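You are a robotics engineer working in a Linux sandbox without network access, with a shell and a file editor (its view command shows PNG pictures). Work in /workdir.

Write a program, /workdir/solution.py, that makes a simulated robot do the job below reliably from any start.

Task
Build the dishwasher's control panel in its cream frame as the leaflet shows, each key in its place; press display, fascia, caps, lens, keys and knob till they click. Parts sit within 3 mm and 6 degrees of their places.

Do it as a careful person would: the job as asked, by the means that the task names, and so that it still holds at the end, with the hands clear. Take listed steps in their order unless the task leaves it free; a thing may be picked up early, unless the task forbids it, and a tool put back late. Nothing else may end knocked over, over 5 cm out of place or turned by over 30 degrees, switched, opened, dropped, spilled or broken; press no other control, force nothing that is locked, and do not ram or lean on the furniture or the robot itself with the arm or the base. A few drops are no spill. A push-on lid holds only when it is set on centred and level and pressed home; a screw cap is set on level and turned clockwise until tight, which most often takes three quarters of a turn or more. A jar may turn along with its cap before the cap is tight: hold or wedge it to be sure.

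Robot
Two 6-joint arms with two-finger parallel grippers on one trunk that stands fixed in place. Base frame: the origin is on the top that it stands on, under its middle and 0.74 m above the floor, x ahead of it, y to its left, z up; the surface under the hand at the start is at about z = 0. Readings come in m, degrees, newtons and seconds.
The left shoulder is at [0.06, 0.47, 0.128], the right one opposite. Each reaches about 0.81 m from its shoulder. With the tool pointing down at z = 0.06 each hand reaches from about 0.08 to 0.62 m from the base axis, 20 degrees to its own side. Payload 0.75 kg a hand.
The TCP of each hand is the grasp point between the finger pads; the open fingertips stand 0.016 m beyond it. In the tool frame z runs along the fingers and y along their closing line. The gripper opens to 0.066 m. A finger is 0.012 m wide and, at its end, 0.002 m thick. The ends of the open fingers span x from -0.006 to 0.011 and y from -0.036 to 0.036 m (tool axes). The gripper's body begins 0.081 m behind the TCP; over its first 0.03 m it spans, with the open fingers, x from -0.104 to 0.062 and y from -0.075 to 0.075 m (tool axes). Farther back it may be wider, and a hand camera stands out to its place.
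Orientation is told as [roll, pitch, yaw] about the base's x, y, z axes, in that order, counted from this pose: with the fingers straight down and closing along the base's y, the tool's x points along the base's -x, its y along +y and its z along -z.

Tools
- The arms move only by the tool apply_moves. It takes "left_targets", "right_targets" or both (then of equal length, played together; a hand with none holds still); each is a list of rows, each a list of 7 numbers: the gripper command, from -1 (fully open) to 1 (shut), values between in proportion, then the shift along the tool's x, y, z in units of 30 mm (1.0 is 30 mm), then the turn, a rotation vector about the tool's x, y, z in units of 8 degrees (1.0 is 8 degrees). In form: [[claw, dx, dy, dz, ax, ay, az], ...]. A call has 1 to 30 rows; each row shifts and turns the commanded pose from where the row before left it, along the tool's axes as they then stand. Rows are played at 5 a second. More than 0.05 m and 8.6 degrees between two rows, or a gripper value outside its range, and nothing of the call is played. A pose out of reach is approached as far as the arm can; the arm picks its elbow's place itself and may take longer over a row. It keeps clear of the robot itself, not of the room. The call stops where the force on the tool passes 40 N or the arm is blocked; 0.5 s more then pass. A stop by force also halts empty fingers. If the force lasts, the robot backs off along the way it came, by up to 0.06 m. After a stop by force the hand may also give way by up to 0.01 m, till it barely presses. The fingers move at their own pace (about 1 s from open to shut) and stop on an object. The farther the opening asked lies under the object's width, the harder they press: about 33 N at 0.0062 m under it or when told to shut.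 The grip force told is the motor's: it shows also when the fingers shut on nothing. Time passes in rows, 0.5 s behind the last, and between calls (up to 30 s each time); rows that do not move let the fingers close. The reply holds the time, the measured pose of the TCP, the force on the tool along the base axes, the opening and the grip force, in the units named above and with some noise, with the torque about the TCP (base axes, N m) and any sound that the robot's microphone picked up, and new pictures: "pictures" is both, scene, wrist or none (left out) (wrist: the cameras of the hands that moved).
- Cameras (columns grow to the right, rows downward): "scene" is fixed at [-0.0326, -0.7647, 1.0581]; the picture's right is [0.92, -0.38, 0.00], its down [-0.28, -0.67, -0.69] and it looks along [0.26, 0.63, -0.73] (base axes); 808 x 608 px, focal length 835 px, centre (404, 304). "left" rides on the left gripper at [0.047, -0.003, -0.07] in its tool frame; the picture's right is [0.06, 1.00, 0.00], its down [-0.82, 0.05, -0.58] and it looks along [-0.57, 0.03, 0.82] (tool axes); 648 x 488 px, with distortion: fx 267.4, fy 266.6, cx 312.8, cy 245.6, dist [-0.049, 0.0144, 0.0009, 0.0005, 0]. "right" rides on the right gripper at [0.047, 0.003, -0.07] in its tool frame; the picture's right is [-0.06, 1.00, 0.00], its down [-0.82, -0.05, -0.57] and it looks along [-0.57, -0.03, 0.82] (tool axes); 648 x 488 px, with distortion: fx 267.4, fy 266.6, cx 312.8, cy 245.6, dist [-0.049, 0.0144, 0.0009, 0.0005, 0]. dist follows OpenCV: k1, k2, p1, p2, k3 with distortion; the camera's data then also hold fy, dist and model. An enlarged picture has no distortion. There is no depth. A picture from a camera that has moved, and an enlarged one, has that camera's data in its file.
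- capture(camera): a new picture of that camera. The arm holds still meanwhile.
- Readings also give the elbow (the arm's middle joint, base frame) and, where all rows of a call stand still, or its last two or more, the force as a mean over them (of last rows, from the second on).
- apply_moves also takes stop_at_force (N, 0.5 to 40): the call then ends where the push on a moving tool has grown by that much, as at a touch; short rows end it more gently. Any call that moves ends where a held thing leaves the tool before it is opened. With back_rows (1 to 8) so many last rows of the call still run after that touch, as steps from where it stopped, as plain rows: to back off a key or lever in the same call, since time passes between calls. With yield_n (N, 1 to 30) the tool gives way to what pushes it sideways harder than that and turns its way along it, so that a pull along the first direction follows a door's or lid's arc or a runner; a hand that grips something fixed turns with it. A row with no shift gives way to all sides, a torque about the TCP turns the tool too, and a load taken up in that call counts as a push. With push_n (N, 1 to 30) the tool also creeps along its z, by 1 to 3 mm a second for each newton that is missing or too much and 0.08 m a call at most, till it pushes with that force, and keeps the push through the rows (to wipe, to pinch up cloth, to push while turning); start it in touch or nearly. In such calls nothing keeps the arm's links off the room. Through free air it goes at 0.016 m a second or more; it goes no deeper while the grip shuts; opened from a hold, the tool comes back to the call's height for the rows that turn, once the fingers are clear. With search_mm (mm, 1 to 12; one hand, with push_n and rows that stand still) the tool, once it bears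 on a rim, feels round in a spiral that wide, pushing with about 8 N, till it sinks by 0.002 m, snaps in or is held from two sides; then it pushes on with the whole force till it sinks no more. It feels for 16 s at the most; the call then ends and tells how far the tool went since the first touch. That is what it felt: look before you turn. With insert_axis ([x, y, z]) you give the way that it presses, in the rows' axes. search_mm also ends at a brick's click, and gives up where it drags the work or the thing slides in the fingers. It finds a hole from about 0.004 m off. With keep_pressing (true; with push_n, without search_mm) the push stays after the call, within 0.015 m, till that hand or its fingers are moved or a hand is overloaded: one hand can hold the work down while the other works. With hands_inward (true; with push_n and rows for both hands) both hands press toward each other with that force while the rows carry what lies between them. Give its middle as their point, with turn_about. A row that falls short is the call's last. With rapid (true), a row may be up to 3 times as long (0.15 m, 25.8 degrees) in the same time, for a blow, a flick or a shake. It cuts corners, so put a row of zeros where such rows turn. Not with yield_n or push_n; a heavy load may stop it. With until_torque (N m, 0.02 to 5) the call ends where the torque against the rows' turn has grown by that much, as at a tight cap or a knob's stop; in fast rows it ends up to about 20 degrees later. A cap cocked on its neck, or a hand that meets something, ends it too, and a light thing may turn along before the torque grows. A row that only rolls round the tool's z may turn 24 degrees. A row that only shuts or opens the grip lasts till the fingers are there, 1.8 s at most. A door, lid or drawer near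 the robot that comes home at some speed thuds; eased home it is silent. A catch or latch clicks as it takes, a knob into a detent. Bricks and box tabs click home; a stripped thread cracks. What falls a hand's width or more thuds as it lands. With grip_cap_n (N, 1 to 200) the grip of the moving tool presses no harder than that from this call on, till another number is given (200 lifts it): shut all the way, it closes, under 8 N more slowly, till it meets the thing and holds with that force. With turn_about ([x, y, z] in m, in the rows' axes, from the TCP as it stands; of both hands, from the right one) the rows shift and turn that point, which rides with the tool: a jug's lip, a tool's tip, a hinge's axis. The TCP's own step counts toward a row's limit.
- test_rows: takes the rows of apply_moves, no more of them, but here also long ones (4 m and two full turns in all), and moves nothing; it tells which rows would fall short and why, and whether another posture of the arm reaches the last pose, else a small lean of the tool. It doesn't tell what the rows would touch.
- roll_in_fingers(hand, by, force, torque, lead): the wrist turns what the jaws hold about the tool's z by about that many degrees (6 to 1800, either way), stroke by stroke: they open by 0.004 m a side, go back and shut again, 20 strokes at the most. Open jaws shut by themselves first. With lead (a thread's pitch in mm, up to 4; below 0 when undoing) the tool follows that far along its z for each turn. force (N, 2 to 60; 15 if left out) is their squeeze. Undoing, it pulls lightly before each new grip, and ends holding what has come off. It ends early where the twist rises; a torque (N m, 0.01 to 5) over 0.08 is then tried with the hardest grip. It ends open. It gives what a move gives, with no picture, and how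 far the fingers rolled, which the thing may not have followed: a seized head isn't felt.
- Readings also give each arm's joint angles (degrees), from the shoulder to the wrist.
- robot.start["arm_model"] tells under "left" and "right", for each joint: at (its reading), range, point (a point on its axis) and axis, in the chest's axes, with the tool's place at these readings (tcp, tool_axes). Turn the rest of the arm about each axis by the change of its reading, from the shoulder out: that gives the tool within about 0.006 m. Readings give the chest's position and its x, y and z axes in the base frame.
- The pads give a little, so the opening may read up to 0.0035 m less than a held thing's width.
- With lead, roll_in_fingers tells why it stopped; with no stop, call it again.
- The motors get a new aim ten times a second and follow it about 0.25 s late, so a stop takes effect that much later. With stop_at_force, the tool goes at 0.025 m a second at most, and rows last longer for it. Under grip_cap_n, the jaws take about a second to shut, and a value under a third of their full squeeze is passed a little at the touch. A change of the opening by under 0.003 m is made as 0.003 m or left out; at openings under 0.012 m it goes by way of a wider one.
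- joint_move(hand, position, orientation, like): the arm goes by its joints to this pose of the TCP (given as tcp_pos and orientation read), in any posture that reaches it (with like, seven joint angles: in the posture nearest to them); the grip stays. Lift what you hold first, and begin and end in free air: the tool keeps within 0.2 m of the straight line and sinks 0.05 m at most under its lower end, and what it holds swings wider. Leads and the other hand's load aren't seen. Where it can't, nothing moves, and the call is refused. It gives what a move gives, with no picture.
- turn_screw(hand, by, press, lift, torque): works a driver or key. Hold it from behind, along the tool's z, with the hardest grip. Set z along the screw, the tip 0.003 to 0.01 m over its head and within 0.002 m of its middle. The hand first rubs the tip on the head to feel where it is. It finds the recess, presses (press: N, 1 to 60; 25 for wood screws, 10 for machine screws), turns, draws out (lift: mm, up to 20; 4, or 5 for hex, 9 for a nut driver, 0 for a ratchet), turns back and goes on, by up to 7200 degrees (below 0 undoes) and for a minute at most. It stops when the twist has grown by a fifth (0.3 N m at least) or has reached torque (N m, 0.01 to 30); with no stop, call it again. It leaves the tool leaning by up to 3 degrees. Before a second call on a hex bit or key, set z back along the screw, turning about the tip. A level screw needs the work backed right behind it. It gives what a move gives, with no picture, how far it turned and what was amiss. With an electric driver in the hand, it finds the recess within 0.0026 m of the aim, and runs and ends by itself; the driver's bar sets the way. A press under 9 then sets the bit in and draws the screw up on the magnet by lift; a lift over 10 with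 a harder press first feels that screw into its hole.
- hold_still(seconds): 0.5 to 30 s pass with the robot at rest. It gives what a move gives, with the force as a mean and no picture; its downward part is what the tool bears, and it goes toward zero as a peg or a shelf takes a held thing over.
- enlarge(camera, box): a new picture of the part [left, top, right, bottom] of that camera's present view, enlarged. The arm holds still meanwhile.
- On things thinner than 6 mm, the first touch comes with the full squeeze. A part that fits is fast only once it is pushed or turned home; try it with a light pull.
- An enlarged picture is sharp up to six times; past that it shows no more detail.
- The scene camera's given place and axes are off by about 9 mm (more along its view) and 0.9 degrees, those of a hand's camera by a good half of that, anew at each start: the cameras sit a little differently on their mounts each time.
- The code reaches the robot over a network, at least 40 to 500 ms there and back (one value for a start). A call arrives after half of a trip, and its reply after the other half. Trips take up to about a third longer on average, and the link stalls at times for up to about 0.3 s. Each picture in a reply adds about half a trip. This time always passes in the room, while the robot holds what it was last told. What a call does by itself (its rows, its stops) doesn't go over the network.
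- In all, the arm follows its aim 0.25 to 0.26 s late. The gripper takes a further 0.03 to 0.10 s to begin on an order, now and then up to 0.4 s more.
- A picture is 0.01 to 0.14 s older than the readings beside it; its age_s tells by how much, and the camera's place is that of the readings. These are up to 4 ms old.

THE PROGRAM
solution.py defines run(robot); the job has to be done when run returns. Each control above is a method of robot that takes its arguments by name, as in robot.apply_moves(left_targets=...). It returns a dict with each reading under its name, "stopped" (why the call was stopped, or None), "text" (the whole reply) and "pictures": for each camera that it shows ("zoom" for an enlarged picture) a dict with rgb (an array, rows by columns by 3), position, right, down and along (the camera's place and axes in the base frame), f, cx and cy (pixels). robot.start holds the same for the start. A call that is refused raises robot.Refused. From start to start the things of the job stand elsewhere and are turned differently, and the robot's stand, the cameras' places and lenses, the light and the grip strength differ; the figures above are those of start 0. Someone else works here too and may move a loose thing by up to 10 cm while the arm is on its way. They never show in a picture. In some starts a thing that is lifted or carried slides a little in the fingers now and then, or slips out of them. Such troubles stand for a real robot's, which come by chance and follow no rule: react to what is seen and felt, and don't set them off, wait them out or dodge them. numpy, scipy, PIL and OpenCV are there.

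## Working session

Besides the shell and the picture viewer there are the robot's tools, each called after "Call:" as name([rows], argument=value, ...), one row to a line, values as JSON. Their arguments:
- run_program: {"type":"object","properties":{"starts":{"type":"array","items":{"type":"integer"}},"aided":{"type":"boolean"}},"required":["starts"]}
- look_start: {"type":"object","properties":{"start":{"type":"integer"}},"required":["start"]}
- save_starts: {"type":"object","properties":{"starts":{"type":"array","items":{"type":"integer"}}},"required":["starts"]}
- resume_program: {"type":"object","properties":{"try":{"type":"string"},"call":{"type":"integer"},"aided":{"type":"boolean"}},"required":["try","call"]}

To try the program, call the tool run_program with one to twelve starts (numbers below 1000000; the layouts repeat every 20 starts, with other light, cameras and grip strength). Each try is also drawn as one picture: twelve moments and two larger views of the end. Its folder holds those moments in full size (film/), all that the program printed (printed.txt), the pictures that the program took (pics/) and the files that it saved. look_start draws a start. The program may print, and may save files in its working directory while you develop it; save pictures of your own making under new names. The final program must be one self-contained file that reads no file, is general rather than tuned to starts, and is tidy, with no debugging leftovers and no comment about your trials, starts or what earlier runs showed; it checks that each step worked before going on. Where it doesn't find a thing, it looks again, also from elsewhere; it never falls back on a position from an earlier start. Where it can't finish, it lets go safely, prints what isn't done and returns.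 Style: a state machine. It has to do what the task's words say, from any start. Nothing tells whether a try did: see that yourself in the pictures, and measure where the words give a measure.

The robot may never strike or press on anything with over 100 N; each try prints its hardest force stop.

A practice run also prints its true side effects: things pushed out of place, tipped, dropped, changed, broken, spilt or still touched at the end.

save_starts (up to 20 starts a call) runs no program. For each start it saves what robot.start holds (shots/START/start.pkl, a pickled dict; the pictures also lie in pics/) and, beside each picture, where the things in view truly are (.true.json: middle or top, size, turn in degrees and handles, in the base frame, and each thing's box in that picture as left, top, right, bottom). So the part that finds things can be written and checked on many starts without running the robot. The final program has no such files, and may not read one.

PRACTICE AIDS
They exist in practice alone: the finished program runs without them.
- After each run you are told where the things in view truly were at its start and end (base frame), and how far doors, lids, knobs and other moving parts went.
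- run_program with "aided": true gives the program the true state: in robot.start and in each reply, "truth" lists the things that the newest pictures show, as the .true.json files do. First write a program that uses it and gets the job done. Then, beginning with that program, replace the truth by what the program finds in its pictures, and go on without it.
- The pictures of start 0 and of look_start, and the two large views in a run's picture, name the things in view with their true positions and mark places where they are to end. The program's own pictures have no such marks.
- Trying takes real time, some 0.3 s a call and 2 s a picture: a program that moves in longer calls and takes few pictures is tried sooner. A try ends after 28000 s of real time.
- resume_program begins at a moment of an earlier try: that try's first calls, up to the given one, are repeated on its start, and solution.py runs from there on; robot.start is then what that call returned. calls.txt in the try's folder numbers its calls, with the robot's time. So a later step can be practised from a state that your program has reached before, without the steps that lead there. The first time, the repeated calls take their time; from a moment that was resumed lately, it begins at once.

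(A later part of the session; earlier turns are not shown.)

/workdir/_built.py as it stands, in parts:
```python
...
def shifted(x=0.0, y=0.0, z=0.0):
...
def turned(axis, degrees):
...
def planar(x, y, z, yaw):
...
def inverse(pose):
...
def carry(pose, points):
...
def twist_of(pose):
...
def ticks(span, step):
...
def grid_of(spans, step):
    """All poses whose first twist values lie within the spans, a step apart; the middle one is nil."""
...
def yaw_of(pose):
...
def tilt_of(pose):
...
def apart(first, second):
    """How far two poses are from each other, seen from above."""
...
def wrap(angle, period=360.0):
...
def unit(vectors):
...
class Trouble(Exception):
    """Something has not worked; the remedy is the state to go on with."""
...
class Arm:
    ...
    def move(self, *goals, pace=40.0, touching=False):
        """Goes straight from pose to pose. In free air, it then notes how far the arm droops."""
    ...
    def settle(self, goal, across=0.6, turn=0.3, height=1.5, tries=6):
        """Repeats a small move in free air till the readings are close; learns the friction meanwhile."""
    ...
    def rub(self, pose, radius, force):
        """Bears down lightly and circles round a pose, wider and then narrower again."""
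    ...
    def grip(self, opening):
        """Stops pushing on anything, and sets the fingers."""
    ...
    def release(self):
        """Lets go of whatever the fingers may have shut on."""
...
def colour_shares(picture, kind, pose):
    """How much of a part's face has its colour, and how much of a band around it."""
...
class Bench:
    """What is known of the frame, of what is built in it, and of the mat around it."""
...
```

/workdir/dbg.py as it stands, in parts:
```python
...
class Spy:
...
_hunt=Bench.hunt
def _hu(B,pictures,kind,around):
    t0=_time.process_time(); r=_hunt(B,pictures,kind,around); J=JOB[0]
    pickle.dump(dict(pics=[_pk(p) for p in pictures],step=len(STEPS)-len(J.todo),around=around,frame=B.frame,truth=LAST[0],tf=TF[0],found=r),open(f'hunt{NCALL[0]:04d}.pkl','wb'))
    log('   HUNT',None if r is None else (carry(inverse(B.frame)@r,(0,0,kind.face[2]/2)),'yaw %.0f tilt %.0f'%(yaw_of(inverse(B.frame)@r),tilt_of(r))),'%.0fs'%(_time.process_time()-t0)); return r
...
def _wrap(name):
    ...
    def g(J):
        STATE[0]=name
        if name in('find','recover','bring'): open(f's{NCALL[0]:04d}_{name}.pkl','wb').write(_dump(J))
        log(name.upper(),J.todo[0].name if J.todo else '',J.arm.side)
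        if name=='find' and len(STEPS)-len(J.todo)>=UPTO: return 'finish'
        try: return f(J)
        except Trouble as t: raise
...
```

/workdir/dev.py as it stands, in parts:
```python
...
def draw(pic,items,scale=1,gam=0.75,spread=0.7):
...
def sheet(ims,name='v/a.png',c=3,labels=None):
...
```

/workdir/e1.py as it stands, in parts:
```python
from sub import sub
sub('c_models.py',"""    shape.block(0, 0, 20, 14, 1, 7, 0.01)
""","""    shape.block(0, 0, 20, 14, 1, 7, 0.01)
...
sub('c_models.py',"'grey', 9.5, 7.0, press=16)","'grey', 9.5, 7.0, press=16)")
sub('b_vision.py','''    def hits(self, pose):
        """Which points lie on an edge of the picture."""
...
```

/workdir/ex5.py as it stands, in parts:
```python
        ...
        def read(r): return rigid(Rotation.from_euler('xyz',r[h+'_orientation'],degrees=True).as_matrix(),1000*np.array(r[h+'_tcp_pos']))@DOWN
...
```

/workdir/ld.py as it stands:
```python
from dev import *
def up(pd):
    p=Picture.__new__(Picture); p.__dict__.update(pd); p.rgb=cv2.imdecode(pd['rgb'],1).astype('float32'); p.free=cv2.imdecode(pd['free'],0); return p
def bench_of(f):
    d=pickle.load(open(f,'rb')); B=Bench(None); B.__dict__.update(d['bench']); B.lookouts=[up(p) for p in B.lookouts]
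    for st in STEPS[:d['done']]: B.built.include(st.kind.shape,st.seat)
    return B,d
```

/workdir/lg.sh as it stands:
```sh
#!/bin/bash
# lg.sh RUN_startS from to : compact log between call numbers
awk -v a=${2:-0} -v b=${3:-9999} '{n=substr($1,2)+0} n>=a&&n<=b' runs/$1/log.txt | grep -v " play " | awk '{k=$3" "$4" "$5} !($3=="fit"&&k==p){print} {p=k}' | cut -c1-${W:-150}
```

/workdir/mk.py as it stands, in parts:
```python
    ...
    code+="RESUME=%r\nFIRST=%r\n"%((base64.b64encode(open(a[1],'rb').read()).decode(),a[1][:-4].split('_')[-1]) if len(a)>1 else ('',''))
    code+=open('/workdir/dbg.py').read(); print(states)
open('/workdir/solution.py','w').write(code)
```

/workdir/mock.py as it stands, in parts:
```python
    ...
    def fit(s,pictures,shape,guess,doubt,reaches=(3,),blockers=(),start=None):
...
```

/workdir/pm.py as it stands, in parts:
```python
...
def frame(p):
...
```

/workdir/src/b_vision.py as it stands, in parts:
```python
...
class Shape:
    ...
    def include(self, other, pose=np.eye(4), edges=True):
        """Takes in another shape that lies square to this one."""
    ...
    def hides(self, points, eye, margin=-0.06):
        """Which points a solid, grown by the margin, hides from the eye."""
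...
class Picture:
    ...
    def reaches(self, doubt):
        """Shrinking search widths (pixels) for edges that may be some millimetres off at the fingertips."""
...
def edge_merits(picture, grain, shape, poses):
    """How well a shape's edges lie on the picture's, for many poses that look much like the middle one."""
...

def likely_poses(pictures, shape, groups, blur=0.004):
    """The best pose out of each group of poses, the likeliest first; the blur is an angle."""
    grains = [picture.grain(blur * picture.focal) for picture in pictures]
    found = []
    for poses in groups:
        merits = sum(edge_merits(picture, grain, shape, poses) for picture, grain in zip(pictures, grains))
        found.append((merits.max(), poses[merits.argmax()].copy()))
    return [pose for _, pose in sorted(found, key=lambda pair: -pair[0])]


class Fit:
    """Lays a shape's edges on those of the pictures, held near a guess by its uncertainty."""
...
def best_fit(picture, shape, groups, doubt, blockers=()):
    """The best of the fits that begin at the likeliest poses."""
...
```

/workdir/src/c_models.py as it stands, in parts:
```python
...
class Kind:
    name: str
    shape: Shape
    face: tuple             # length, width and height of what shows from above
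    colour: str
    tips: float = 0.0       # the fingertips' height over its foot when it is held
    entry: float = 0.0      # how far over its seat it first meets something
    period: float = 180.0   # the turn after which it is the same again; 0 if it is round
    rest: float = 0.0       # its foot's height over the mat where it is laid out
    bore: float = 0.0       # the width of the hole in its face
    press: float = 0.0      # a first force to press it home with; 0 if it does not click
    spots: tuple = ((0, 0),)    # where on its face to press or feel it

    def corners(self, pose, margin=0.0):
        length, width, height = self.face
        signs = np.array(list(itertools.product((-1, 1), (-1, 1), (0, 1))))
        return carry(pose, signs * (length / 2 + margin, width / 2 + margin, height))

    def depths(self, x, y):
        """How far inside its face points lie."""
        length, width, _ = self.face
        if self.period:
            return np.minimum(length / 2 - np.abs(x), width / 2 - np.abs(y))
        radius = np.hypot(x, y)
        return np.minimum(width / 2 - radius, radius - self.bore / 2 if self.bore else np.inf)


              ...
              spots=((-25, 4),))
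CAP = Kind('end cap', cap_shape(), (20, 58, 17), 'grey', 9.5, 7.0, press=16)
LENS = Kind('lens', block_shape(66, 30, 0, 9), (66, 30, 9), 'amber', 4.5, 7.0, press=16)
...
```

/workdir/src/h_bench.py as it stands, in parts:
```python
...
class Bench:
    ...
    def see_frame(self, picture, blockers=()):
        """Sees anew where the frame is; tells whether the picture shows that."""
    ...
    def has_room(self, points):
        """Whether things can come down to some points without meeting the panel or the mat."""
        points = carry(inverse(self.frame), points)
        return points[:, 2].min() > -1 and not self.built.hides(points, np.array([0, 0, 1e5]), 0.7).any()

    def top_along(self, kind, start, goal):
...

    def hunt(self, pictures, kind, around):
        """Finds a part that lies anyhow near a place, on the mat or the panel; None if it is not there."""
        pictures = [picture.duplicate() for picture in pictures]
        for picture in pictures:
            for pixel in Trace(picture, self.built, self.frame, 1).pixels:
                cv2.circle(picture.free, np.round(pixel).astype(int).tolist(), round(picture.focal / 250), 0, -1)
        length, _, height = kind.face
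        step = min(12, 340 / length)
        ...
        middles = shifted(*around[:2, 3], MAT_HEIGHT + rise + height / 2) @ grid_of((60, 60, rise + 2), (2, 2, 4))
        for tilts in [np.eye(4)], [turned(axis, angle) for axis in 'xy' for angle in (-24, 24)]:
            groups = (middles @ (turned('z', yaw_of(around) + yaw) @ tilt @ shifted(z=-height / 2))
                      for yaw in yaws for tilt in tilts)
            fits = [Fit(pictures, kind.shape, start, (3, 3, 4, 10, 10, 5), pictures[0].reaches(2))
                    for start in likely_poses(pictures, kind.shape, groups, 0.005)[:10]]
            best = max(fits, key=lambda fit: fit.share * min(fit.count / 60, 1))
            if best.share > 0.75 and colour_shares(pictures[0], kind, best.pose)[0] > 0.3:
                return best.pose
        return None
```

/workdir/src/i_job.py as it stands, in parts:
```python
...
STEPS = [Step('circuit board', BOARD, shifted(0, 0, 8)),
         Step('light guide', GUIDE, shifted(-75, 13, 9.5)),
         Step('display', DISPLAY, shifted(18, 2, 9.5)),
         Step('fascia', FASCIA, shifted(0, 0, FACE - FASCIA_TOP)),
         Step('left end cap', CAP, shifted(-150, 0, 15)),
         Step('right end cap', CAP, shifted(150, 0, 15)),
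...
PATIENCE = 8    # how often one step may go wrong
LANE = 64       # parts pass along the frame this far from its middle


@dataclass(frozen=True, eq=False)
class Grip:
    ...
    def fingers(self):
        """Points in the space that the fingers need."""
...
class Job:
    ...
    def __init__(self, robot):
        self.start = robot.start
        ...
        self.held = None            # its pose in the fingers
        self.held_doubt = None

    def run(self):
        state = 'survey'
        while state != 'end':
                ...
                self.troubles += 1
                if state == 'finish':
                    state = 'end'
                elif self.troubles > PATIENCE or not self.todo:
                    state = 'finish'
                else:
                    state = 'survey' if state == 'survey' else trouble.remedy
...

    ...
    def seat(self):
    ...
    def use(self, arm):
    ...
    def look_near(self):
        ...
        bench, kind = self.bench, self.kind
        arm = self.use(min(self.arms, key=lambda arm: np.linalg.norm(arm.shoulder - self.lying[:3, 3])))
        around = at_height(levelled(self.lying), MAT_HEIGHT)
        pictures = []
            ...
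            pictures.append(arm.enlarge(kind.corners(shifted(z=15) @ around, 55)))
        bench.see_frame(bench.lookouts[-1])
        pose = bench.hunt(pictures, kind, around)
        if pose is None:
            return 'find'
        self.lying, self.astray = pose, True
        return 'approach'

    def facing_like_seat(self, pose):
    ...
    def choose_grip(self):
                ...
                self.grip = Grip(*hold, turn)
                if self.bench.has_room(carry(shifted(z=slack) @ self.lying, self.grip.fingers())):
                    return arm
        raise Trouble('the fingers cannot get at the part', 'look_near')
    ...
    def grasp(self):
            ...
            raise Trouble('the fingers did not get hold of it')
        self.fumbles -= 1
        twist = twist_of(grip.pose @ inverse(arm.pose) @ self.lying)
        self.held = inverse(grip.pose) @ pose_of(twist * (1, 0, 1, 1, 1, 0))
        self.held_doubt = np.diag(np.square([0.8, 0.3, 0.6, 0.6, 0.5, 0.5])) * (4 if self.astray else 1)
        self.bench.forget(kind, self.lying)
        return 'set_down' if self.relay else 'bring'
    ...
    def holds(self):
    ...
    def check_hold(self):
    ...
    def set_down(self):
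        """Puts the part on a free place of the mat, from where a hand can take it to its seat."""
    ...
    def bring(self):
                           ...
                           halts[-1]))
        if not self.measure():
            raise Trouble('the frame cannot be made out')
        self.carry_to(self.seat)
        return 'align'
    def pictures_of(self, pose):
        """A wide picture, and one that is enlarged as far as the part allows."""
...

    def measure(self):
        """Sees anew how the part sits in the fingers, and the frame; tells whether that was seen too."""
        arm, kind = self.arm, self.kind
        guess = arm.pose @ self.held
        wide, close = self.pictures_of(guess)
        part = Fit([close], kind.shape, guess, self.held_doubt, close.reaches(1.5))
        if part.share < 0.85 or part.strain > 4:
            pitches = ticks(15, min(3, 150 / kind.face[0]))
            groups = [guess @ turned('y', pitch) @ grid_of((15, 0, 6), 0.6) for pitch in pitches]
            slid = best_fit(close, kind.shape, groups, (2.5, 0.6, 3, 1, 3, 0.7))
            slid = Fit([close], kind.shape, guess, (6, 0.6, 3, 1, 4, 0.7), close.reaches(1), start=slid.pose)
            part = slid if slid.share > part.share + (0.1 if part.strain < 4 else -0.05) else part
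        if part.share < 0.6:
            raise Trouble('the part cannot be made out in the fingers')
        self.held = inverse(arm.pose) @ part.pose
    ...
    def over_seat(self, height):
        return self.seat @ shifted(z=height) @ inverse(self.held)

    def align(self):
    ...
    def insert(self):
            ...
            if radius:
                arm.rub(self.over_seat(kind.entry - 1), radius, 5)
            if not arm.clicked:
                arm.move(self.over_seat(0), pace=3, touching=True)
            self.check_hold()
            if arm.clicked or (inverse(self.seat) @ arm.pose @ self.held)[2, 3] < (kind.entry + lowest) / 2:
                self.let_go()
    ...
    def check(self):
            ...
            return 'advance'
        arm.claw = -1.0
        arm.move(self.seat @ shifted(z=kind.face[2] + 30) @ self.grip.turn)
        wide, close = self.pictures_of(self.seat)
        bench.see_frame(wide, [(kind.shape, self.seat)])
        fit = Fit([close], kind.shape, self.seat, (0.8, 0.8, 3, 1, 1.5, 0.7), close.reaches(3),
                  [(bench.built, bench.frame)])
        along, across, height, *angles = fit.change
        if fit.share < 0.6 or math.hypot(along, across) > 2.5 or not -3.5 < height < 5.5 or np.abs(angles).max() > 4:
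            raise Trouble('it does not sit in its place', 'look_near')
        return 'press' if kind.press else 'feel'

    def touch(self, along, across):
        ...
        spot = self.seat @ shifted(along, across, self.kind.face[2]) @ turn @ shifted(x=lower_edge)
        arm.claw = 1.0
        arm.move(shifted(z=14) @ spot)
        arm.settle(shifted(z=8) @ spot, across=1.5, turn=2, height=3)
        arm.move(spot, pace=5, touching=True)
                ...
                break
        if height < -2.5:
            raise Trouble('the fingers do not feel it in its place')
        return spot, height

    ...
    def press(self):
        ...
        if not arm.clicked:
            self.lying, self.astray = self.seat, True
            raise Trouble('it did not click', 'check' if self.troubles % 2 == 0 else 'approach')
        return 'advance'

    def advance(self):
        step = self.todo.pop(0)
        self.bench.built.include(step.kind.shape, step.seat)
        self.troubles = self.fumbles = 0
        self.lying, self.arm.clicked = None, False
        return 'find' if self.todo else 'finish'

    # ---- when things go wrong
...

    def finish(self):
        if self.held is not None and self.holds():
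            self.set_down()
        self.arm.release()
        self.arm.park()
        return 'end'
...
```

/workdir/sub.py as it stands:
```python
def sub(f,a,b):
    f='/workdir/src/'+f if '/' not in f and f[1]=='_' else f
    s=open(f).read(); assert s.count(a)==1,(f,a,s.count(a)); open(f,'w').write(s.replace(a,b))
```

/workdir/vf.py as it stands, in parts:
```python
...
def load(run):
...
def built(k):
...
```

```bash
cd /workdir && cat > e2.py <<'E'
from sub import sub
sub('b_vision.py','''def likely_poses(pictures, shape, groups, blur=0.004):
    """The best pose out of each group of poses, the likeliest first; the blur is an angle."""
''','''def likely_poses(pictures, shape, groups, blur=0.004, allowed=True):
    """The best allowed pose out of each group of poses, the likeliest first; the blur is an angle."""
''')
sub('b_vision.py','''        merits = sum(edge_merits(picture, grain, shape, poses) for picture, grain in zip(pictures, grains))
''','''        merits = allowed * sum(edge_merits(picture, grain, shape, poses) for picture, grain in zip(pictures, grains))
''')
sub('h_bench.py','''        """Whether things can come down to some points without meeting the panel or the mat."""
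        points = carry(inverse(self.frame), points)
        return points[:, 2].min() > -1 and not self.built.hides(points, np.array([0, 0, 1e5]), 0.7).any()
''','''        """To which points things can come down without meeting the panel or the mat."""
        points = carry(inverse(self.frame), points)
        return (points[:, 2] > -1) & ~self.built.hides(points, np.array([0, 0, 1e5]), 0.7)
''')
sub('h_bench.py','''    def hunt(self, pictures, kind, around):
        """Finds a part that lies anyhow near a place, on the mat or the panel; None if it is not there."""
''','''    def hunt(self, pictures, kind, around, holes):
        """Finds a part that lies anyhow near a place: on the mat, on the panel or in one of its holes."""
''')
sub('h_bench.py','''        for tilts in [np.eye(4)], [turned(axis, angle) for axis in 'xy' for angle in (-24, 24)]:
''','''        feet = middles[:, :3, 3] - (0, 0, height / 2 - 4)
        allowed = self.has_room(feet) | (cKDTree(np.array(holes)[:, :2, 3]).query(feet[:, :2])[0] < 10)
        for tilts in [np.eye(4)], [turned(axis, angle) for axis in 'xy' for angle in (-24, 24)]:
''')
sub('h_bench.py','''kind.shape, groups, 0.005)[:10]]
            best = max(fits, key=lambda fit: fit.share * min(fit.count / 60, 1))
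''','''kind.shape, groups, 0.005, allowed)[:10]]
            best = max(fits, key=lambda fit: fit.merit * min(fit.count / 60, 1))
''')
J='i_job.py'
sub(J,'''LANE = 64       # parts pass along the frame this far from its middle
''','''LANE = 64       # parts pass along the frame this far from its middle
HOLD_DOUBT = np.diag(np.square([0.8, 0.3, 0.6, 0.6, 0.5, 0.5]))
''')
sub(J,'''        self.held_doubt = None

''','''        self.held_doubt = None
        self.unfelt = False         # whether it was left at its seat and has not been touched since

''')
sub(J,'''        arm = self.use(min(self.arms, key=lambda arm: np.linalg.norm(arm.shoulder - self.lying[:3, 3])))
''','''        unfelt, self.unfelt = self.unfelt, False
        nearest = min(self.arms, key=lambda arm: np.linalg.norm(arm.shoulder - self.lying[:3, 3]))
        arm = self.use(self.arm if unfelt else nearest)
''')
sub(J,'''        pose = bench.hunt(pictures, kind, around)
        if pose is None:
''','''        holes = [bench.frame @ step.seat for step in self.todo if step.kind.face == kind.face]
        pose = bench.hunt(pictures, kind, around, holes)
        if unfelt and (pose is None or self.sits(pose, 4)):
            return 'press' if kind.press else 'feel'
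        if pose is None:
''')
sub(J,'''self.grip.fingers())):
''','''self.grip.fingers())).all():
''')
sub(J,'''        self.held_doubt = np.diag(np.square([0.8, 0.3, 0.6, 0.6, 0.5, 0.5])) * (4 if self.astray else 1)
''','')
sub(J,'''        if not self.measure():
            raise Trouble('the frame cannot be made out')
''','''        self.held_doubt = HOLD_DOUBT * (6 if self.troubles else 1)
        if not self.measure(over_mat=True):
            raise Trouble('the frame cannot be made out')
''')
a=open('src/'+J).read()
old=a[a.index('    def measure(self):'):a.index("        if part.share < 0.6:\n            raise Trouble('the part cannot")]
sub(J,old,'''    def slid_fit(self, picture, guess):
        """The best fit of a part that may have slid between the fingers."""
        shape, pitches = self.kind.shape, ticks(15, min(3, 150 / self.kind.face[0]))
        groups = [guess @ turned('y', pitch) @ grid_of((15, 0, 6), 0.6) for pitch in pitches]
        rough = best_fit(picture, shape, groups, (2.5, 0.6, 3, 1, 3, 0.7))
        return Fit([picture], shape, guess, (6, 0.6, 3, 1, 4, 0.7), picture.reaches(1), start=rough.pose)

    def measure(self, over_mat=False):
        """Sees anew how the part sits in the fingers, and the frame; tells whether that was seen too."""
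        arm, kind = self.arm, self.kind
        guess = arm.pose @ self.held
        wide, close = self.pictures_of(guess)
        part = Fit([close], kind.shape, guess, self.held_doubt, close.reaches(1.5))
        if part.merit < 0.85 or part.strain > 4 or over_mat:
            slid = self.slid_fit(close, guess)
            if slid.merit > part.merit + (0.08 if part.strain < 4 else -0.05):
                if not over_mat and self.troubles < 3:     # the panel's edges are easily taken for the part's
                    raise Trouble('it may have slid in the fingers', 'bring')
                part = slid if over_mat or part.share < 0.6 else part
''')
sub(J,'''        return self.seat @ shifted(z=height) @ inverse(self.held)
''','''        """The hand's pose for the part over its seat, a little toward the shoulder: it strays outward as it sinks."""
        inward = 0.3 * unit((self.arm.shoulder - self.seat[:3, 3])[:2])
        return shifted(*inward) @ self.seat @ shifted(z=height) @ inverse(self.held)

    def height(self):
        """How far the held part is over its seat."""
        return (inverse(self.seat) @ self.arm.pose @ self.held)[2, 3]
''')
sub(J,'''        arm, kind = self.arm, self.kind
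        self.measure()
        arm.move(self.over_seat(kind.entry + 4), pace=10)
        self.measure()
        arm.settle(self.over_seat(kind.entry + 2.5), 0.6, math.degrees(0.8 / kind.face[0]) + 0.03, 1.2, tries=8)
        self.check_hold()
''','''        arm, kind = self.arm, self.kind
        clear = kind.entry + kind.brim
        self.measure()
        arm.move(self.over_seat(clear + 4), pace=10)
        self.measure()
        arm.settle(self.over_seat(clear + 2.5), 0.6, math.degrees(0.8 / kind.face[0]) + 0.03, 1.2, tries=8)
        self.check_hold()
        if self.height() > clear + 7:
            raise Trouble('it stands on something')
''')
sub(J,'''                arm.rub(self.over_seat(kind.entry - 1), radius, 5)
''','''                arm.rub(self.over_seat(self.height() - 1), radius, 5)
''')
sub(J,'''(inverse(self.seat) @ arm.pose @ self.held)[2, 3] < (kind.entry + lowest) / 2:''','''self.height() < (kind.entry + lowest) / 2:''')
sub(J,'''        bench.see_frame(wide, [(kind.shape, self.seat)])
''','''        seen = bench.see_frame(wide, [(kind.shape, self.seat)])
''')
sub(J,'''        along, across, height, *angles = fit.change
        if fit.share < 0.6 or math.hypot(along, across) > 2.5 or not -3.5 < height < 5.5 or np.abs(angles).max() > 4:
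            raise Trouble('it does not sit in its place', 'look_near')
        return 'press' if kind.press else 'feel'
''','''        if fit.share < 0.6 or not self.sits(fit.pose, 2.5 if seen else 4):
            self.unfelt = True
            raise Trouble('it does not seem to sit in its place', 'look_near')
        return 'press' if kind.press else 'feel'

    def sits(self, pose, leeway):
        """Whether a pose, as a camera sees it, may be the seat."""
        miss = inverse(self.seat) @ pose
        turn = wrap(yaw_of(miss), self.kind.period) if self.kind.period else 0
        return np.hypot(*miss[:2, 3]) < leeway and -3.5 < miss[2, 3] < 5.5 and max(tilt_of(miss), abs(turn)) < 4.5
''')
sub(J,'''        if height < -2.5:
            raise Trouble('the fingers do not feel it in its place')
''','''        if not -2.5 < height < 6:
            self.lying = self.seat
            raise Trouble('the fingers do not feel it in its place', 'look_near')
''')
sub(J,'''            self.lying, self.astray = self.seat, True
            raise Trouble('it did not click', 'check' if self.troubles % 2 == 0 else 'approach')
''','''            raise Trouble('it did not click', 'look_near' if self.troubles % 3 < 2 else 'check')
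''')
sub(J,'''        self.bench.built.include(step.kind.shape, step.seat)
''','''        self.bench.built.include(step.kind.shape, step.seat)
        self.bench.ruled_out = []
''')
sub('c_models.py','''    spots: tuple = ((0, 0),)    # where on its face to press or feel it
''','''    spots: tuple = ((0, 0),)    # where on its face to press or feel it
    brim: float = 0.0       # how much sooner than at its entry it may graze a neighbour
''')
sub('c_models.py',"'grey', 9.5, 7.0, press=16)","'grey', 9.5, 7.0, press=16, brim=2.7)")
sub('c_models.py',"# how far over its seat it first meets something","# how far over its seat it meets the rim of its hole")
sub('dbg.py' if 0 else '/workdir/dbg.py',"def _hu(B,pictures,kind,around):\n    t0=_time.process_time(); r=_hunt(B,pictures,kind,around)","def _hu(B,pictures,kind,around,holes):\n    t0=_time.process_time(); r=_hunt(B,pictures,kind,around,holes)")
E
python3 e2.py; grep -n "hits" src/*.py dev.py vf.py; cat mock.py | head -120
```

```text
src/b_vision.py:240:    def hits(self, pose):
src/b_vision.py:289:        hits = np.concatenate([trace.hits(self.pose) for trace in traces])
src/b_vision.py:290:        self.count, self.share = len(hits), np.count_nonzero(hits) / max(len(hits), 1)
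src/b_vision.py:291:        self.merit = (self.share + hits.sum() / max(len(hits), 1)) / 2
dev.py:15:        for p,h in zip(t.pixels,t.hits(pose)):
# kinematic stand-in for smoke tests: runs solution.py (dev or final build) with stubbed perception
import sys,os,pickle,random,importlib.util,numpy as np,json,traceback
def main(n,chaos,seed=0):
    os.makedirs('/tmp/mock',exist_ok=True); os.chdir('/tmp/mock'); random.seed(seed)
    sp=importlib.util.spec_from_file_location('solution','/workdir/solution.py'); S=importlib.util.module_from_spec(sp); sys.modules['solution']=S; sp.loader.exec_module(S)
    st=pickle.load(open(f'/workdir/shots/{n}/start.pkl','rb')); y0=[85,35,-15][n]
    site=S.planar(278,y0,22,-90); G={}
    place={'circuit board':[(-220,130)],'fascia':[(220,130)],'display':[(-235,45)],'light guide':[(-345,45)],'lens':[(-300,203)],'end cap':[(-395,130),(395,130)],'option key':[(205,45),(305,45),(405,45)],'start key':[(255,45)],'power key':[(355,45)],'dial ring':[(200,207)],'knob':[(290,207)]}
    ji=S.Job.__init__
    def init(J,r): ji(J,r); G['J']=J
    S.Job.__init__=init
    S.Job.find_frame=lambda J:site
    def add(c,p): c.views.append(0); c.tips=1; c.pins=1; return True
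    S.Calibration.add=add
    def sight(p,k,*a,**kw):
        J=G['J']; i=sum(s.kind is k for s in S.STEPS[:14-len(J.todo)]); return [(0.9,site@S.shifted(*uv,k.rest)) for uv in place[k.name][i:]]
    S.sightings=sight
    fi=S.Fit.__init__
    def fit(s,pictures,shape,guess,doubt,reaches=(3,),blockers=(),start=None):
        fi(s,pictures,shape,guess,doubt,reaches[-1:],blockers,start); s.pose=guess; s.change=np.zeros(6); s.strain=0; s.count=300; s.share=0.3 if random.random()<chaos else 0.95
    S.Fit.__init__=fit
    bp=S.likely_poses
    def lp(p,sh,groups,*a,**k):
        gs=[g[len(g)//2:len(g)//2+1] for g in groups]; bp(p,sh,gs[:2],*a,**k); J=G['J']
        ref=J.lying if J.held is None else J.arm.pose@J.held
        if sh is J.bench.built: ref=J.bench.frame
        return sorted([g[0] for g in gs],key=lambda g:np.abs(g-ref)[:3,:3].sum())
    S.likely_poses=lp
    cs=S.colour_shares; S.colour_shares=lambda *a:(cs(*a),(0.9,0.1))[1]
    fp=S.Bench.free_places; S.Bench.free_places=lambda B,k,w:(fp(B,k,w),[w])[1]
    if hasattr(S,'mock_patch'): pass
    exec(open('/workdir/mockx.py').read(),{'S':S,'G':G,'site':site,'np':np,'random':random,'chaos':chaos})
    class R:
        start=st
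        class Refused(Exception): pass
        cmd={}; op={'left':66,'right':66}; clock=0; has=False; calls=0
        def apply_moves(r,**k):
            J=G['J']; side='left' if 'left_targets' in k else 'right'; a=J.arms[side=='right']; rows=k[side+'_targets']; r.calls+=1
            assert 1<=len(rows)<=30; json.dumps(k); c=r.cmd.setdefault(side,a.told.copy()); text='';stopped=None
            for row in rows:
                t=np.array(row[1:])*S.ROW_UNITS; assert np.linalg.norm(t[:3])<=50 and np.linalg.norm(t[3:])<=8.6 and abs(row[0])<=1; c=c@S.pose_of(t)
            r.cmd[side]=c; r.clock+=0.2*len(rows)+0.8; f=sys._getframe(); names=[]
            while f: names.append(f.f_code.co_name); f=f.f_back
            told=c
            if 'push' in names or 'rub' in names: told=a.told
            if 'press' in names and 'push' in names and random.random()>0.4: text='heard: snap'
            if 'grasp' in names and 'grip' in names and rows[-1][0]>0.9: r.has=random.random()>chaos
            if rows[-1][0]<0.9: r.has=False
            if r.has and 'grip' not in names and random.random()<chaos/2: r.has=False; stopped='stopped in row 1: the held thing left the tool; x'
            op=J.grip.width-1 if r.has else 33*(1-rows[-1][0])
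            q=a.chain.solve(told,a.angles if np.linalg.norm((told-a.told)[:3,3])<30 else a.angles_for(told@S.TIPS) if a.angles_for(told@S.TIPS) is not None else a.angles)
            q=a.angles if q is None else q; q7=np.zeros(7); q7[S.JOINTS]=q
            e=S.Rotation.from_matrix((told@S.inverse(S.DOWN))[:3,:3]).as_euler('xyz',degrees=True)
            return {side+'_tcp_pos':told[:3,3]/1000,side+'_orientation':e,side+'_joint angles':q7,side+'_opening':op/1000,side+'_force':[0,0,0],side+'_gripper_force':0,'text':text,'stopped':stopped,'clock':r.clock,'pictures':{}}
        def capture(r,camera): r.calls+=1; return {'text':'','stopped':None,'pictures':{camera:st['pictures'][camera]}}
        def enlarge(r,camera,box):
            json.dumps(box); assert 0<=box[0]<box[2]<=648 and 0<=box[1]<box[3]<=488,box
            r.calls+=1; return {'text':'','stopped':None,'pictures':{'zoom':st['pictures'][camera]}}
    r=R(); S.run(r); print('layout',n,'clock',round(r.clock),'calls',r.calls)
if __name__=='__main__':
    for n in map(int,sys.argv[1]): main(n,float(sys.argv[2]),int(sys.argv[3]) if len(sys.argv)>3 else n)
```

```bash
cd /workdir && cat > e3.py <<'E'
from sub import sub
J='i_job.py'
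sub(J,'''        self.unfelt = False         # whether it was left at its seat and has not been touched since
''','''        self.left = False           # whether it was left at its seat and may still be there
        self.pressed = False        # whether it has been pressed there
''')
sub(J,'''        unfelt, self.unfelt = self.unfelt, False
''','')
sub(J,"self.arm if unfelt else nearest","self.arm if self.left else nearest")
sub(J,'''        bench.see_frame(bench.lookouts[-1])
''','''        bench.see_frame(bench.lookouts[-1], [(kind.shape, self.seat)] * self.left)
''')
sub(J,'''        if unfelt and (pose is None or self.sits(pose, 4)):
''','''        if self.left and (pose is None or (self.sits(pose, 4) and not self.pressed)):
''')
sub(J,'''        self.lying, self.astray = pose, True
        return 'approach'
''','''        self.lying, self.astray, self.left = pose, True, False
        return 'approach'
''')
sub(J,'''            self.unfelt = True
''','')
sub(J,'''        arm.claw = -1.0
        arm.move(self.seat''','''        self.left, self.pressed = True, False
        arm.claw = -1.0
        arm.move(self.seat''')
sub(J,'''        arm.claw = 1.0
        arm.move(shifted(z=14) @ spot)
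''','''        self.pressed = True
        arm.claw = 1.0
        arm.move(shifted(z=14) @ spot)
''')
sub(J,'''            self.lying = self.seat
            raise Trouble('the fingers do not feel''','''            self.left = False
            raise Trouble('the fingers do not feel''')
sub(J,"'look_near' if self.troubles % 3 < 2 else 'check')","'look_near')")
sub(J,'''        self.lying, self.arm.clicked = None, False
        return 'find' if self.todo else 'finish'
''','''        self.lying, self.left, self.arm.clicked = None, False, False
        return 'find' if self.todo else 'park'
''')
sub(J,'''                if state == 'finish':
                    state = 'end'
                elif self.troubles > PATIENCE or not self.todo:
                    state = 'finish'
''','''                if state in ('give_up', 'park'):
                    state = 'park' if self.troubles < PATIENCE + 4 else 'end'
                elif self.troubles > PATIENCE:
                    state = 'give_up'
''')
sub(J,'''    def finish(self):
        if self.held is not None and self.holds():
            self.set_down()
        self.arm.release()
''','''    def give_up(self):
        if self.held is not None and self.holds():
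            self.set_down()
        return 'park'

    def park(self):
        self.arm.release()
''')
sub('/workdir/dbg.py',"return 'finish'","return 'park'")
sub('/workdir/mock.py',"s.share=0.3 if","s.share=s.merit=0.3 if")
E
python3 e3.py; ./lg.sh 021_start22 290 303;./lg.sh 021_start25 218 232; ./lg.sh 021_start28 220 232
```

```text
[290 470s] ADVANCE left end cap left
[290 470s] FIND right end cap left
[290 470s] APPROACH right end cap left
[294 484s]    LOST [404. 180.   9.] yaw 0 tilt 0
[294 484s]    fit part p294 n=80 share=0.51 moved [-0.16 -0.1  -0.32 -0.01  0.   -4.58] strain 1.5
[294 484s]    colour 0.00 0.16
[294 484s] PRINT right end cap: the part is not where it was seen
[294 484s] LOOK_NEAR right end cap right
[301 492s]    fit built p300 n=0 share=0.00 moved [0. 0. 0. 0. 0. 0.] strain 0.0
[301 492s]    colour 1.00 0.00
[301 492s]    HUNT (array([403.62, 179.61,   4.58]), 'yaw 0 tilt 2') 2s
[301 492s] APPROACH right end cap right
[303 499s]    fit part p303 n=192 share=0.96 moved [ 0.25 -0.17  1.39  0.95  0.76  0.06] strain 0.8
[303 499s]    colour 1.00 0.00
[303 499s] GRASP right end cap right
[218 430s] ADVANCE fascia right
[218 430s] FIND left end cap right
[218 430s] APPROACH left end cap right
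[222 444s]    LOST [-389.   72.    9.] yaw 0 tilt 0
[222 444s]    fit part p222 n=190 share=0.14 moved [ 0.94  0.08 -0.37 -0.    0.01 -0.71] strain 0.5
[222 444s]    colour 0.00 0.03
[222 444s] PRINT left end cap: the part is not where it was seen
[222 444s] LOOK_NEAR left end cap left
[229 453s]    fit built p228 n=0 share=0.00 moved [0. 0. 0. 0. 0. 0.] strain 0.0
[229 453s]    colour 1.00 0.00
[229 453s]    HUNT (array([-390.84,   69.82,    7.21]), 'yaw 0 tilt 1') 2s
[229 453s] APPROACH left end cap left
[231 461s]    fit part p231 n=192 share=0.96 moved [ 0.52  0.15 -0.41 -0.67 -1.2  -0.26] strain 0.6
[231 461s]    colour 1.00 0.00
[231 461s] GRASP left end cap left
[220 455s] ADVANCE left end cap left
[220 455s] FIND right end cap left
[220 455s] APPROACH right end cap left
[224 468s]    LOST [375. 184.   9.] yaw 0 tilt 0
[224 468s]    fit part p224 n=136 share=0.14 moved [ 0.97 -0.48 -0.04  0.    0.   -2.5 ] strain 0.9
[224 468s]    colour 0.00 0.17
[224 468s] PRINT right end cap: the part is not where it was seen
[224 468s] LOOK_NEAR right end cap right
[231 478s]    fit built p230 n=0 share=0.00 moved [0. 0. 0. 0. 0. 0.] strain 0.0
[231 478s]    colour 1.00 0.00
[231 478s]    HUNT (array([375.5 , 182.61,   9.51]), 'yaw -1 tilt 3') 1s
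[231 478s] APPROACH right end cap right
```

```bash
cd /workdir && cat > e4.py <<'E'
from sub import sub
J='i_job.py'
sub(J,'''        self.lying, self.astray, self.left = pose, True, False
''','''        self.lying, self.astray = pose, True
        self.left &= apart(pose, self.seat) < 25
''')
sub(J,'''        self.fumbles -= 1
''','''        self.fumbles, self.left = self.fumbles - 1, False
''')
E
python3 e4.py; cat > t23.py <<'E'
from ld import *
import time
for f in [f for a in sys.argv[1:] for f in sorted(glob.glob(f'runs/{a}*/hunt*.pkl'))]:
    d=pickle.load(open(f,'rb')); B=Bench(d['frame']); k=d['step']; kind=STEPS[k].kind
    for st in STEPS[:k]: B.built.include(st.kind.shape,st.seat)
    holes=[B.frame@s.seat for s in STEPS[k:] if s.kind.face==kind.face]
    t0=time.time(); r=B.hunt([up(p) for p in d['pics']],kind,d['around'],holes)
    ar=carry(inverse(B.frame),d['around'][:3,3])
    T=[(carry(inverse(d['tf']),1000*np.array(t['centre'])),t['yaw']-yaw_of(d['tf']),t['tilt']) for t in d['truth'] or []]
    T=min(T,key=lambda t:np.linalg.norm(t[0][:2]-ar[:2])) if T else None
    s=lambda r:'None' if r is None else '%s y%.0f t%.0f'%(np.round(carry(inverse(B.frame)@r,(0,0,kind.face[2]/2))),yaw_of(inverse(B.frame)@r),tilt_of(r))
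    print(f[5:-4],kind.name[:7],'around',np.round(ar[:2]),'true',T and '%s y%.0f t%.0f'%(np.round(T[0]),T[1],T[2]),'now',s(r),'' if (r is None)==(d['found'] is None) and (r is None or apart(r,d['found'])<2) else 'WAS '+s(d['found']),'%.0fs'%(time.time()-t0))
E
python3 t23.py 020 021
```

```text
020_start16/hunt0058 circuit around [-63.  83.] true [-111.   89.   25.] y-0 t15 now [-110.   95.    8.] y-0 t15  3s
020_start16/hunt0075 circuit around [-44.  78.] true [-69.  81.  24.] y-0 t11 now [-69.  85.   3.] y0 t10  3s
020_start16/hunt0088 circuit around [ 0. 64.] true [ 0. 62. 20.] y-0 t0 now [ 0. 63.  1.] y-0 t0  4s
020_start16/hunt0181 light g around [-77.  14.] true [-81.  13.  17.] y-0 t79 now None  13s
020_start16/hunt0190 light g around [274. 112.] true [-81.  13.  17.] y-0 t79 now None  13s
020_start16/hunt0198 light g around [258. 157.] true [-81.  13.  17.] y-0 t79 now None  13s
020_start16/hunt0206 light g around [238. 113.] true [-81.  13.  17.] y-0 t79 now None  13s
020_start16/hunt0214 light g around [289. 111.] true [-81.  13.  17.] y-0 t79 now None  13s
020_start16/hunt0222 light g around [283. 158.] true [-81.  13.  17.] y-0 t79 now None  13s
020_start17/hunt0064 circuit around [0. 2.] true [ 0.  3. 35.] y-0 t20 now [ 0.  9. 17.] y0 t20  3s
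020_start17/hunt0121 light g around [-76.  32.] true [-77.  64.   6.] y-0 t0 now None  13s
020_start17/hunt0129 light g around [-77.  64.] true [-77.  64.   6.] y-0 t0 now None  13s
020_start17/hunt0138 light g around [142.  53.] true [-77.  64.   6.] y-0 t0 now None  13s
020_start17/hunt0147 light g around [-57.  63.] true [-77.  64.   6.] y-0 t0 now None  13s
020_start17/hunt0155 light g around [-182.    1.] true [-77.  64.   6.] y-0 t0 now None  13s
020_start17/hunt0164 light g around [149.  86.] true [-77.  64.   6.] y-0 t0 now None  13s
020_start17/hunt0172 light g around [121.  87.] true [-77.  64.   6.] y-0 t0 now None  13s
020_start18/hunt0065 circuit around [-1. 23.] true [-4. 55. 29.] y-0 t32 now [-2. 46. 15.] y1 t33  15s
020_start18/hunt0134 light g around [-75.  15.] true [-76.  41.   6.] y1 t0 now None  13s
020_start18/hunt0142 light g around [-75.  42.] true [-76.  41.   6.] y1 t0 now None  13s
020_start18/hunt0151 light g around [289. 111.] true [-76.  41.   6.] y1 t0 now None  14s
020_start18/hunt0160 light g around [-91.  43.] true [-76.  41.   6.] y1 t0 now None  13s
020_start18/hunt0186 light g around [-76.  42.] true [-76.  41.   6.] y1 t0 now [-77.  41.   4.] y1 t3  14s
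020_start18/hunt0192 light g around [-77.  42.] true [-76.  41.   6.] y1 t0 now [-77.  42.   4.] y1 t4  3s
020_start19/hunt0059 circuit around [-175.  118.] true [-216.  115.   28.] y2 t0 now [-216.  116.    9.] y2 t0  3s
020_start19/hunt0072 circuit around [-110.   90.] true [-151.   92.   26.] y2 t17 now [-151.   98.    8.] y2 t17  3s
020_start19/hunt0114 light g around [143. 108.] true [-345.   45.    6.] y-0 t0 now None  13s
020_start19/hunt0171 display around [-143.   54.] true [-184.   50.    6.] y-1 t0 now [-184.   51.    7.] y-1 t3  3s
021_start20/hunt0186 fascia around [-1.  0.] true [ 0.  0. 28.] y-0 t0 now [-3. -2. 26.] y-0 t0  5s
021_start20/hunt0217 fascia around [68. 80.] true [68. 80. 14.] y-0 t10 now [69. 79. 12.] y-0 t10  3s
021_start20/hunt0516 option  around [300. 206.] true [206.  45.   7.] y1 t0 now None  6s
021_start20/hunt0525 option  around [284. 206.] true [206.  45.   7.] y1 t0 now None  6s
021_start21/hunt0383 option  around [-88. -10.] true [-88.  -9.  33.] y-0 t0 now [-87.  -8.  34.] y-1 t9 WAS [-151.   16.   30.] y88 t11 2s
021_start21/hunt0398 option  around [-153.   16.] true [-88.  -8.  33.] y-0 t0 now None  9s
021_start21/hunt0484 option  around [299. 207.] true [-62.  -8.  32.] y-0 t0 now None  7s
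021_start21/hunt0493 option  around [284. 205.] true [-62.  -8.  32.] y-0 t0 now None  6s
021_start21/hunt0502 option  around [187. 187.] true [-62.  -8.  32.] y-0 t0 now None  7s
021_start21/hunt0508 option  around [145. -41.] true [-62.  -9.  32.] y-0 t0 now [150. -31.  11.] y-2 t4 WAS None 2s
021_start21/hunt0514 option  around [145. -40.] true [-62.  -9.  32.] y-0 t0 now None  9s
021_start21/hunt0520 option  around [145. -41.] true [-62.  -9.  32.] y-0 t0 now None WAS [150. -20.  36.] y-88 t34 9s
021_start21/hunt0528 option  around [146. -19.] true [-62.  -9.  32.] y-0 t0 now None  9s
021_start21/hunt0534 option  around [145. -41.] true [-62.  -9.  32.] y-0 t0 now None  9s
021_start22/hunt0189 display around [23.  3.] true [24.  1. 17.] y-2 t5 now [23.  1. 17.] y-2 t4  2s
021_start22/hunt0301 end cap around [395. 130.] true [404. 180.   9.] y-0 t0 now [404. 180.   4.] y0 t2  2s
021_start25/hunt0229 end cap around [-397.  127.] true [-389.   72.    9.] y-0 t0 now [-391.   70.    7.] y0 t1  2s
021_start26/hunt0357 option  around [200.  45.] true [205.  45.   7.] y-0 t0 now None  6s
021_start26/hunt0454 option  around [296. 205.] true [205.  45.   7.] y-0 t0 now None  6s
021_start26/hunt0463 option  around [280. 204.] true [205.  45.   7.] y-0 t0 now None  6s
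021_start26/hunt0472 option  around [286. 218.] true [205.  45.   7.] y-0 t0 now None  6s
021_start27/hunt0361 option  around [77. 64.] true [ 74. 126.   7.] y-11 t0 now [ 73. 126.   8.] y-11 t2  2s
021_start28/hunt0231 end cap around [394. 130.] true [375. 184.   9.] y-0 t0 now [375. 183.   9.] y-1 t2  2s
```

```bash
cd /workdir && cat > t24.py <<'E'
from ld import *
import _built as S
ims=[];lab=[]
for f in sys.argv[1:]:
    d=pickle.load(open(f'runs/{f}.pkl','rb')); B=Bench(d['frame']); k=d['step']; kind=STEPS[k].kind
    for st in STEPS[:k]: B.built.include(st.kind.shape,st.seat)
    holes=[B.frame@s.seat for s in STEPS[k:] if s.kind.face==kind.face]
    L=[]; fi=S.Fit.__init__
    def spy(s,pics,*a,**kw): fi(s,pics,*a,**kw); s.pics=pics; L.append(s)
    S.Fit.__init__=spy; r=B.hunt([up(p) for p in d['pics']],kind,d['around'],holes); S.Fit.__init__=fi
    t=min(d['truth'],key=lambda t:np.linalg.norm(1000*np.array(t['centre'][:2])-d['around'][:2,3]))
    tp=B.frame@inverse(d['tf'])@planar(1000*t['centre'][0],1000*t['centre'][1],1000*t['foot_top_z'][0],t['yaw'])
    pics=L[0].pics; g=Fit(pics,kind.shape,tp,(3,3,4,10,10,5),pics[0].reaches(2))
    print(f,'from truth',g.count,'%.2f %.2f'%(g.share,g.merit),g.change,colour_shares(pics[0],kind,g.pose))
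    for q in sorted(L,key=lambda q:-q.merit*min(q.count/60,1))[:3]: print('   ',q.count,'%.2f %.2f'%(q.share,q.merit),twist_of(inverse(tp)@q.pose),colour_shares(pics[0],kind,q.pose))
    for p in pics: ims.append(draw(p,[(kind.shape,g.pose)])); lab.append(f[4:])
sheet([cv2.resize(i,None,fx=.75,fy=.75) for i in ims],labels=lab,c=4)
E
python3 t24.py 020_start17/hunt0129 020_start18/hunt0142 021_start26/hunt0357 021_start21/hunt0383
```

```text
020_start17/hunt0129 from truth 311 0.45 0.36 [1.99 0.7  6.04 3.34 3.92 2.56] [np.float64(0.25463743676222594), np.float64(0.1624203821656051)]
    322 0.67 0.62 [-35.14 -32.32  15.57 -14.85   1.73   0.38] [np.float64(0.0), np.float64(0.14120781527531084)]
    268 0.51 0.46 [-35.44 -29.98  15.     0.31   1.82   0.38] [np.float64(0.0), np.float64(0.14866032843560933)]
    271 0.54 0.44 [-38.87 -40.09  21.55  -5.46  26.71  -2.25] [np.float64(0.3996212121212121), np.float64(0.1735159817351598)]
020_start18/hunt0142 from truth 272 0.47 0.42 [-0.84  1.41  1.57 -3.91 -3.06  2.35] [np.float64(0.3023255813953488), np.float64(0.13569321533923304)]
    229 0.57 0.52 [-49.75  -6.1   -5.12   3.51  11.76  -2.64] [np.float64(0.03881987577639751), np.float64(0.3253012048192771)]
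    341 0.55 0.48 [-48.97  -6.41  15.37   3.16 -26.19   0.28] [np.float64(0.04054054054054054), np.float64(0.21606648199445982)]
    320 0.51 0.46 [-44.87  -7.64   1.49  11.87  -2.93  -7.7 ] [np.float64(0.08893280632411067), np.float64(0.2642390289449113)]
021_start26/hunt0357 from truth 92 0.90 0.87 [-0.74  0.05 -0.75 -2.48  0.86  0.54] [np.float64(1.0), np.float64(0.0)]
    102 0.98 0.94 [49.39  0.18 -1.3  -1.23  1.68  0.69] [np.float64(0.0), np.float64(0.0)]
    115 0.97 0.93 [49.55 -0.18 -0.29 -1.88 -0.88  0.3 ] [np.float64(0.0), np.float64(0.0)]
    115 0.97 0.93 [49.55 -0.14 -0.42 -1.76 -1.07 -0.07] [np.float64(0.0), np.float64(0.0)]
021_start21/hunt0383 from truth 57 0.63 0.60 [ 0.66 -0.84  1.48 -5.17 -3.12 -2.5 ] [np.float64(1.0), np.float64(0.06682027649769585)]
    84 0.81 0.76 [ 1.16  1.79  0.79  7.5  -4.52 -0.59] [np.float64(1.0), np.float64(0.07390300230946882)]
    69 0.77 0.70 [-61.03  26.7    1.32   2.08  -0.16  90.01] [np.float64(1.0), np.float64(0.26287262872628725)]
    79 0.71 0.68 [0.82 1.04 3.82 9.73 3.31 2.55] [np.float64(0.94375), np.float64(0.11192214111922141)]
```

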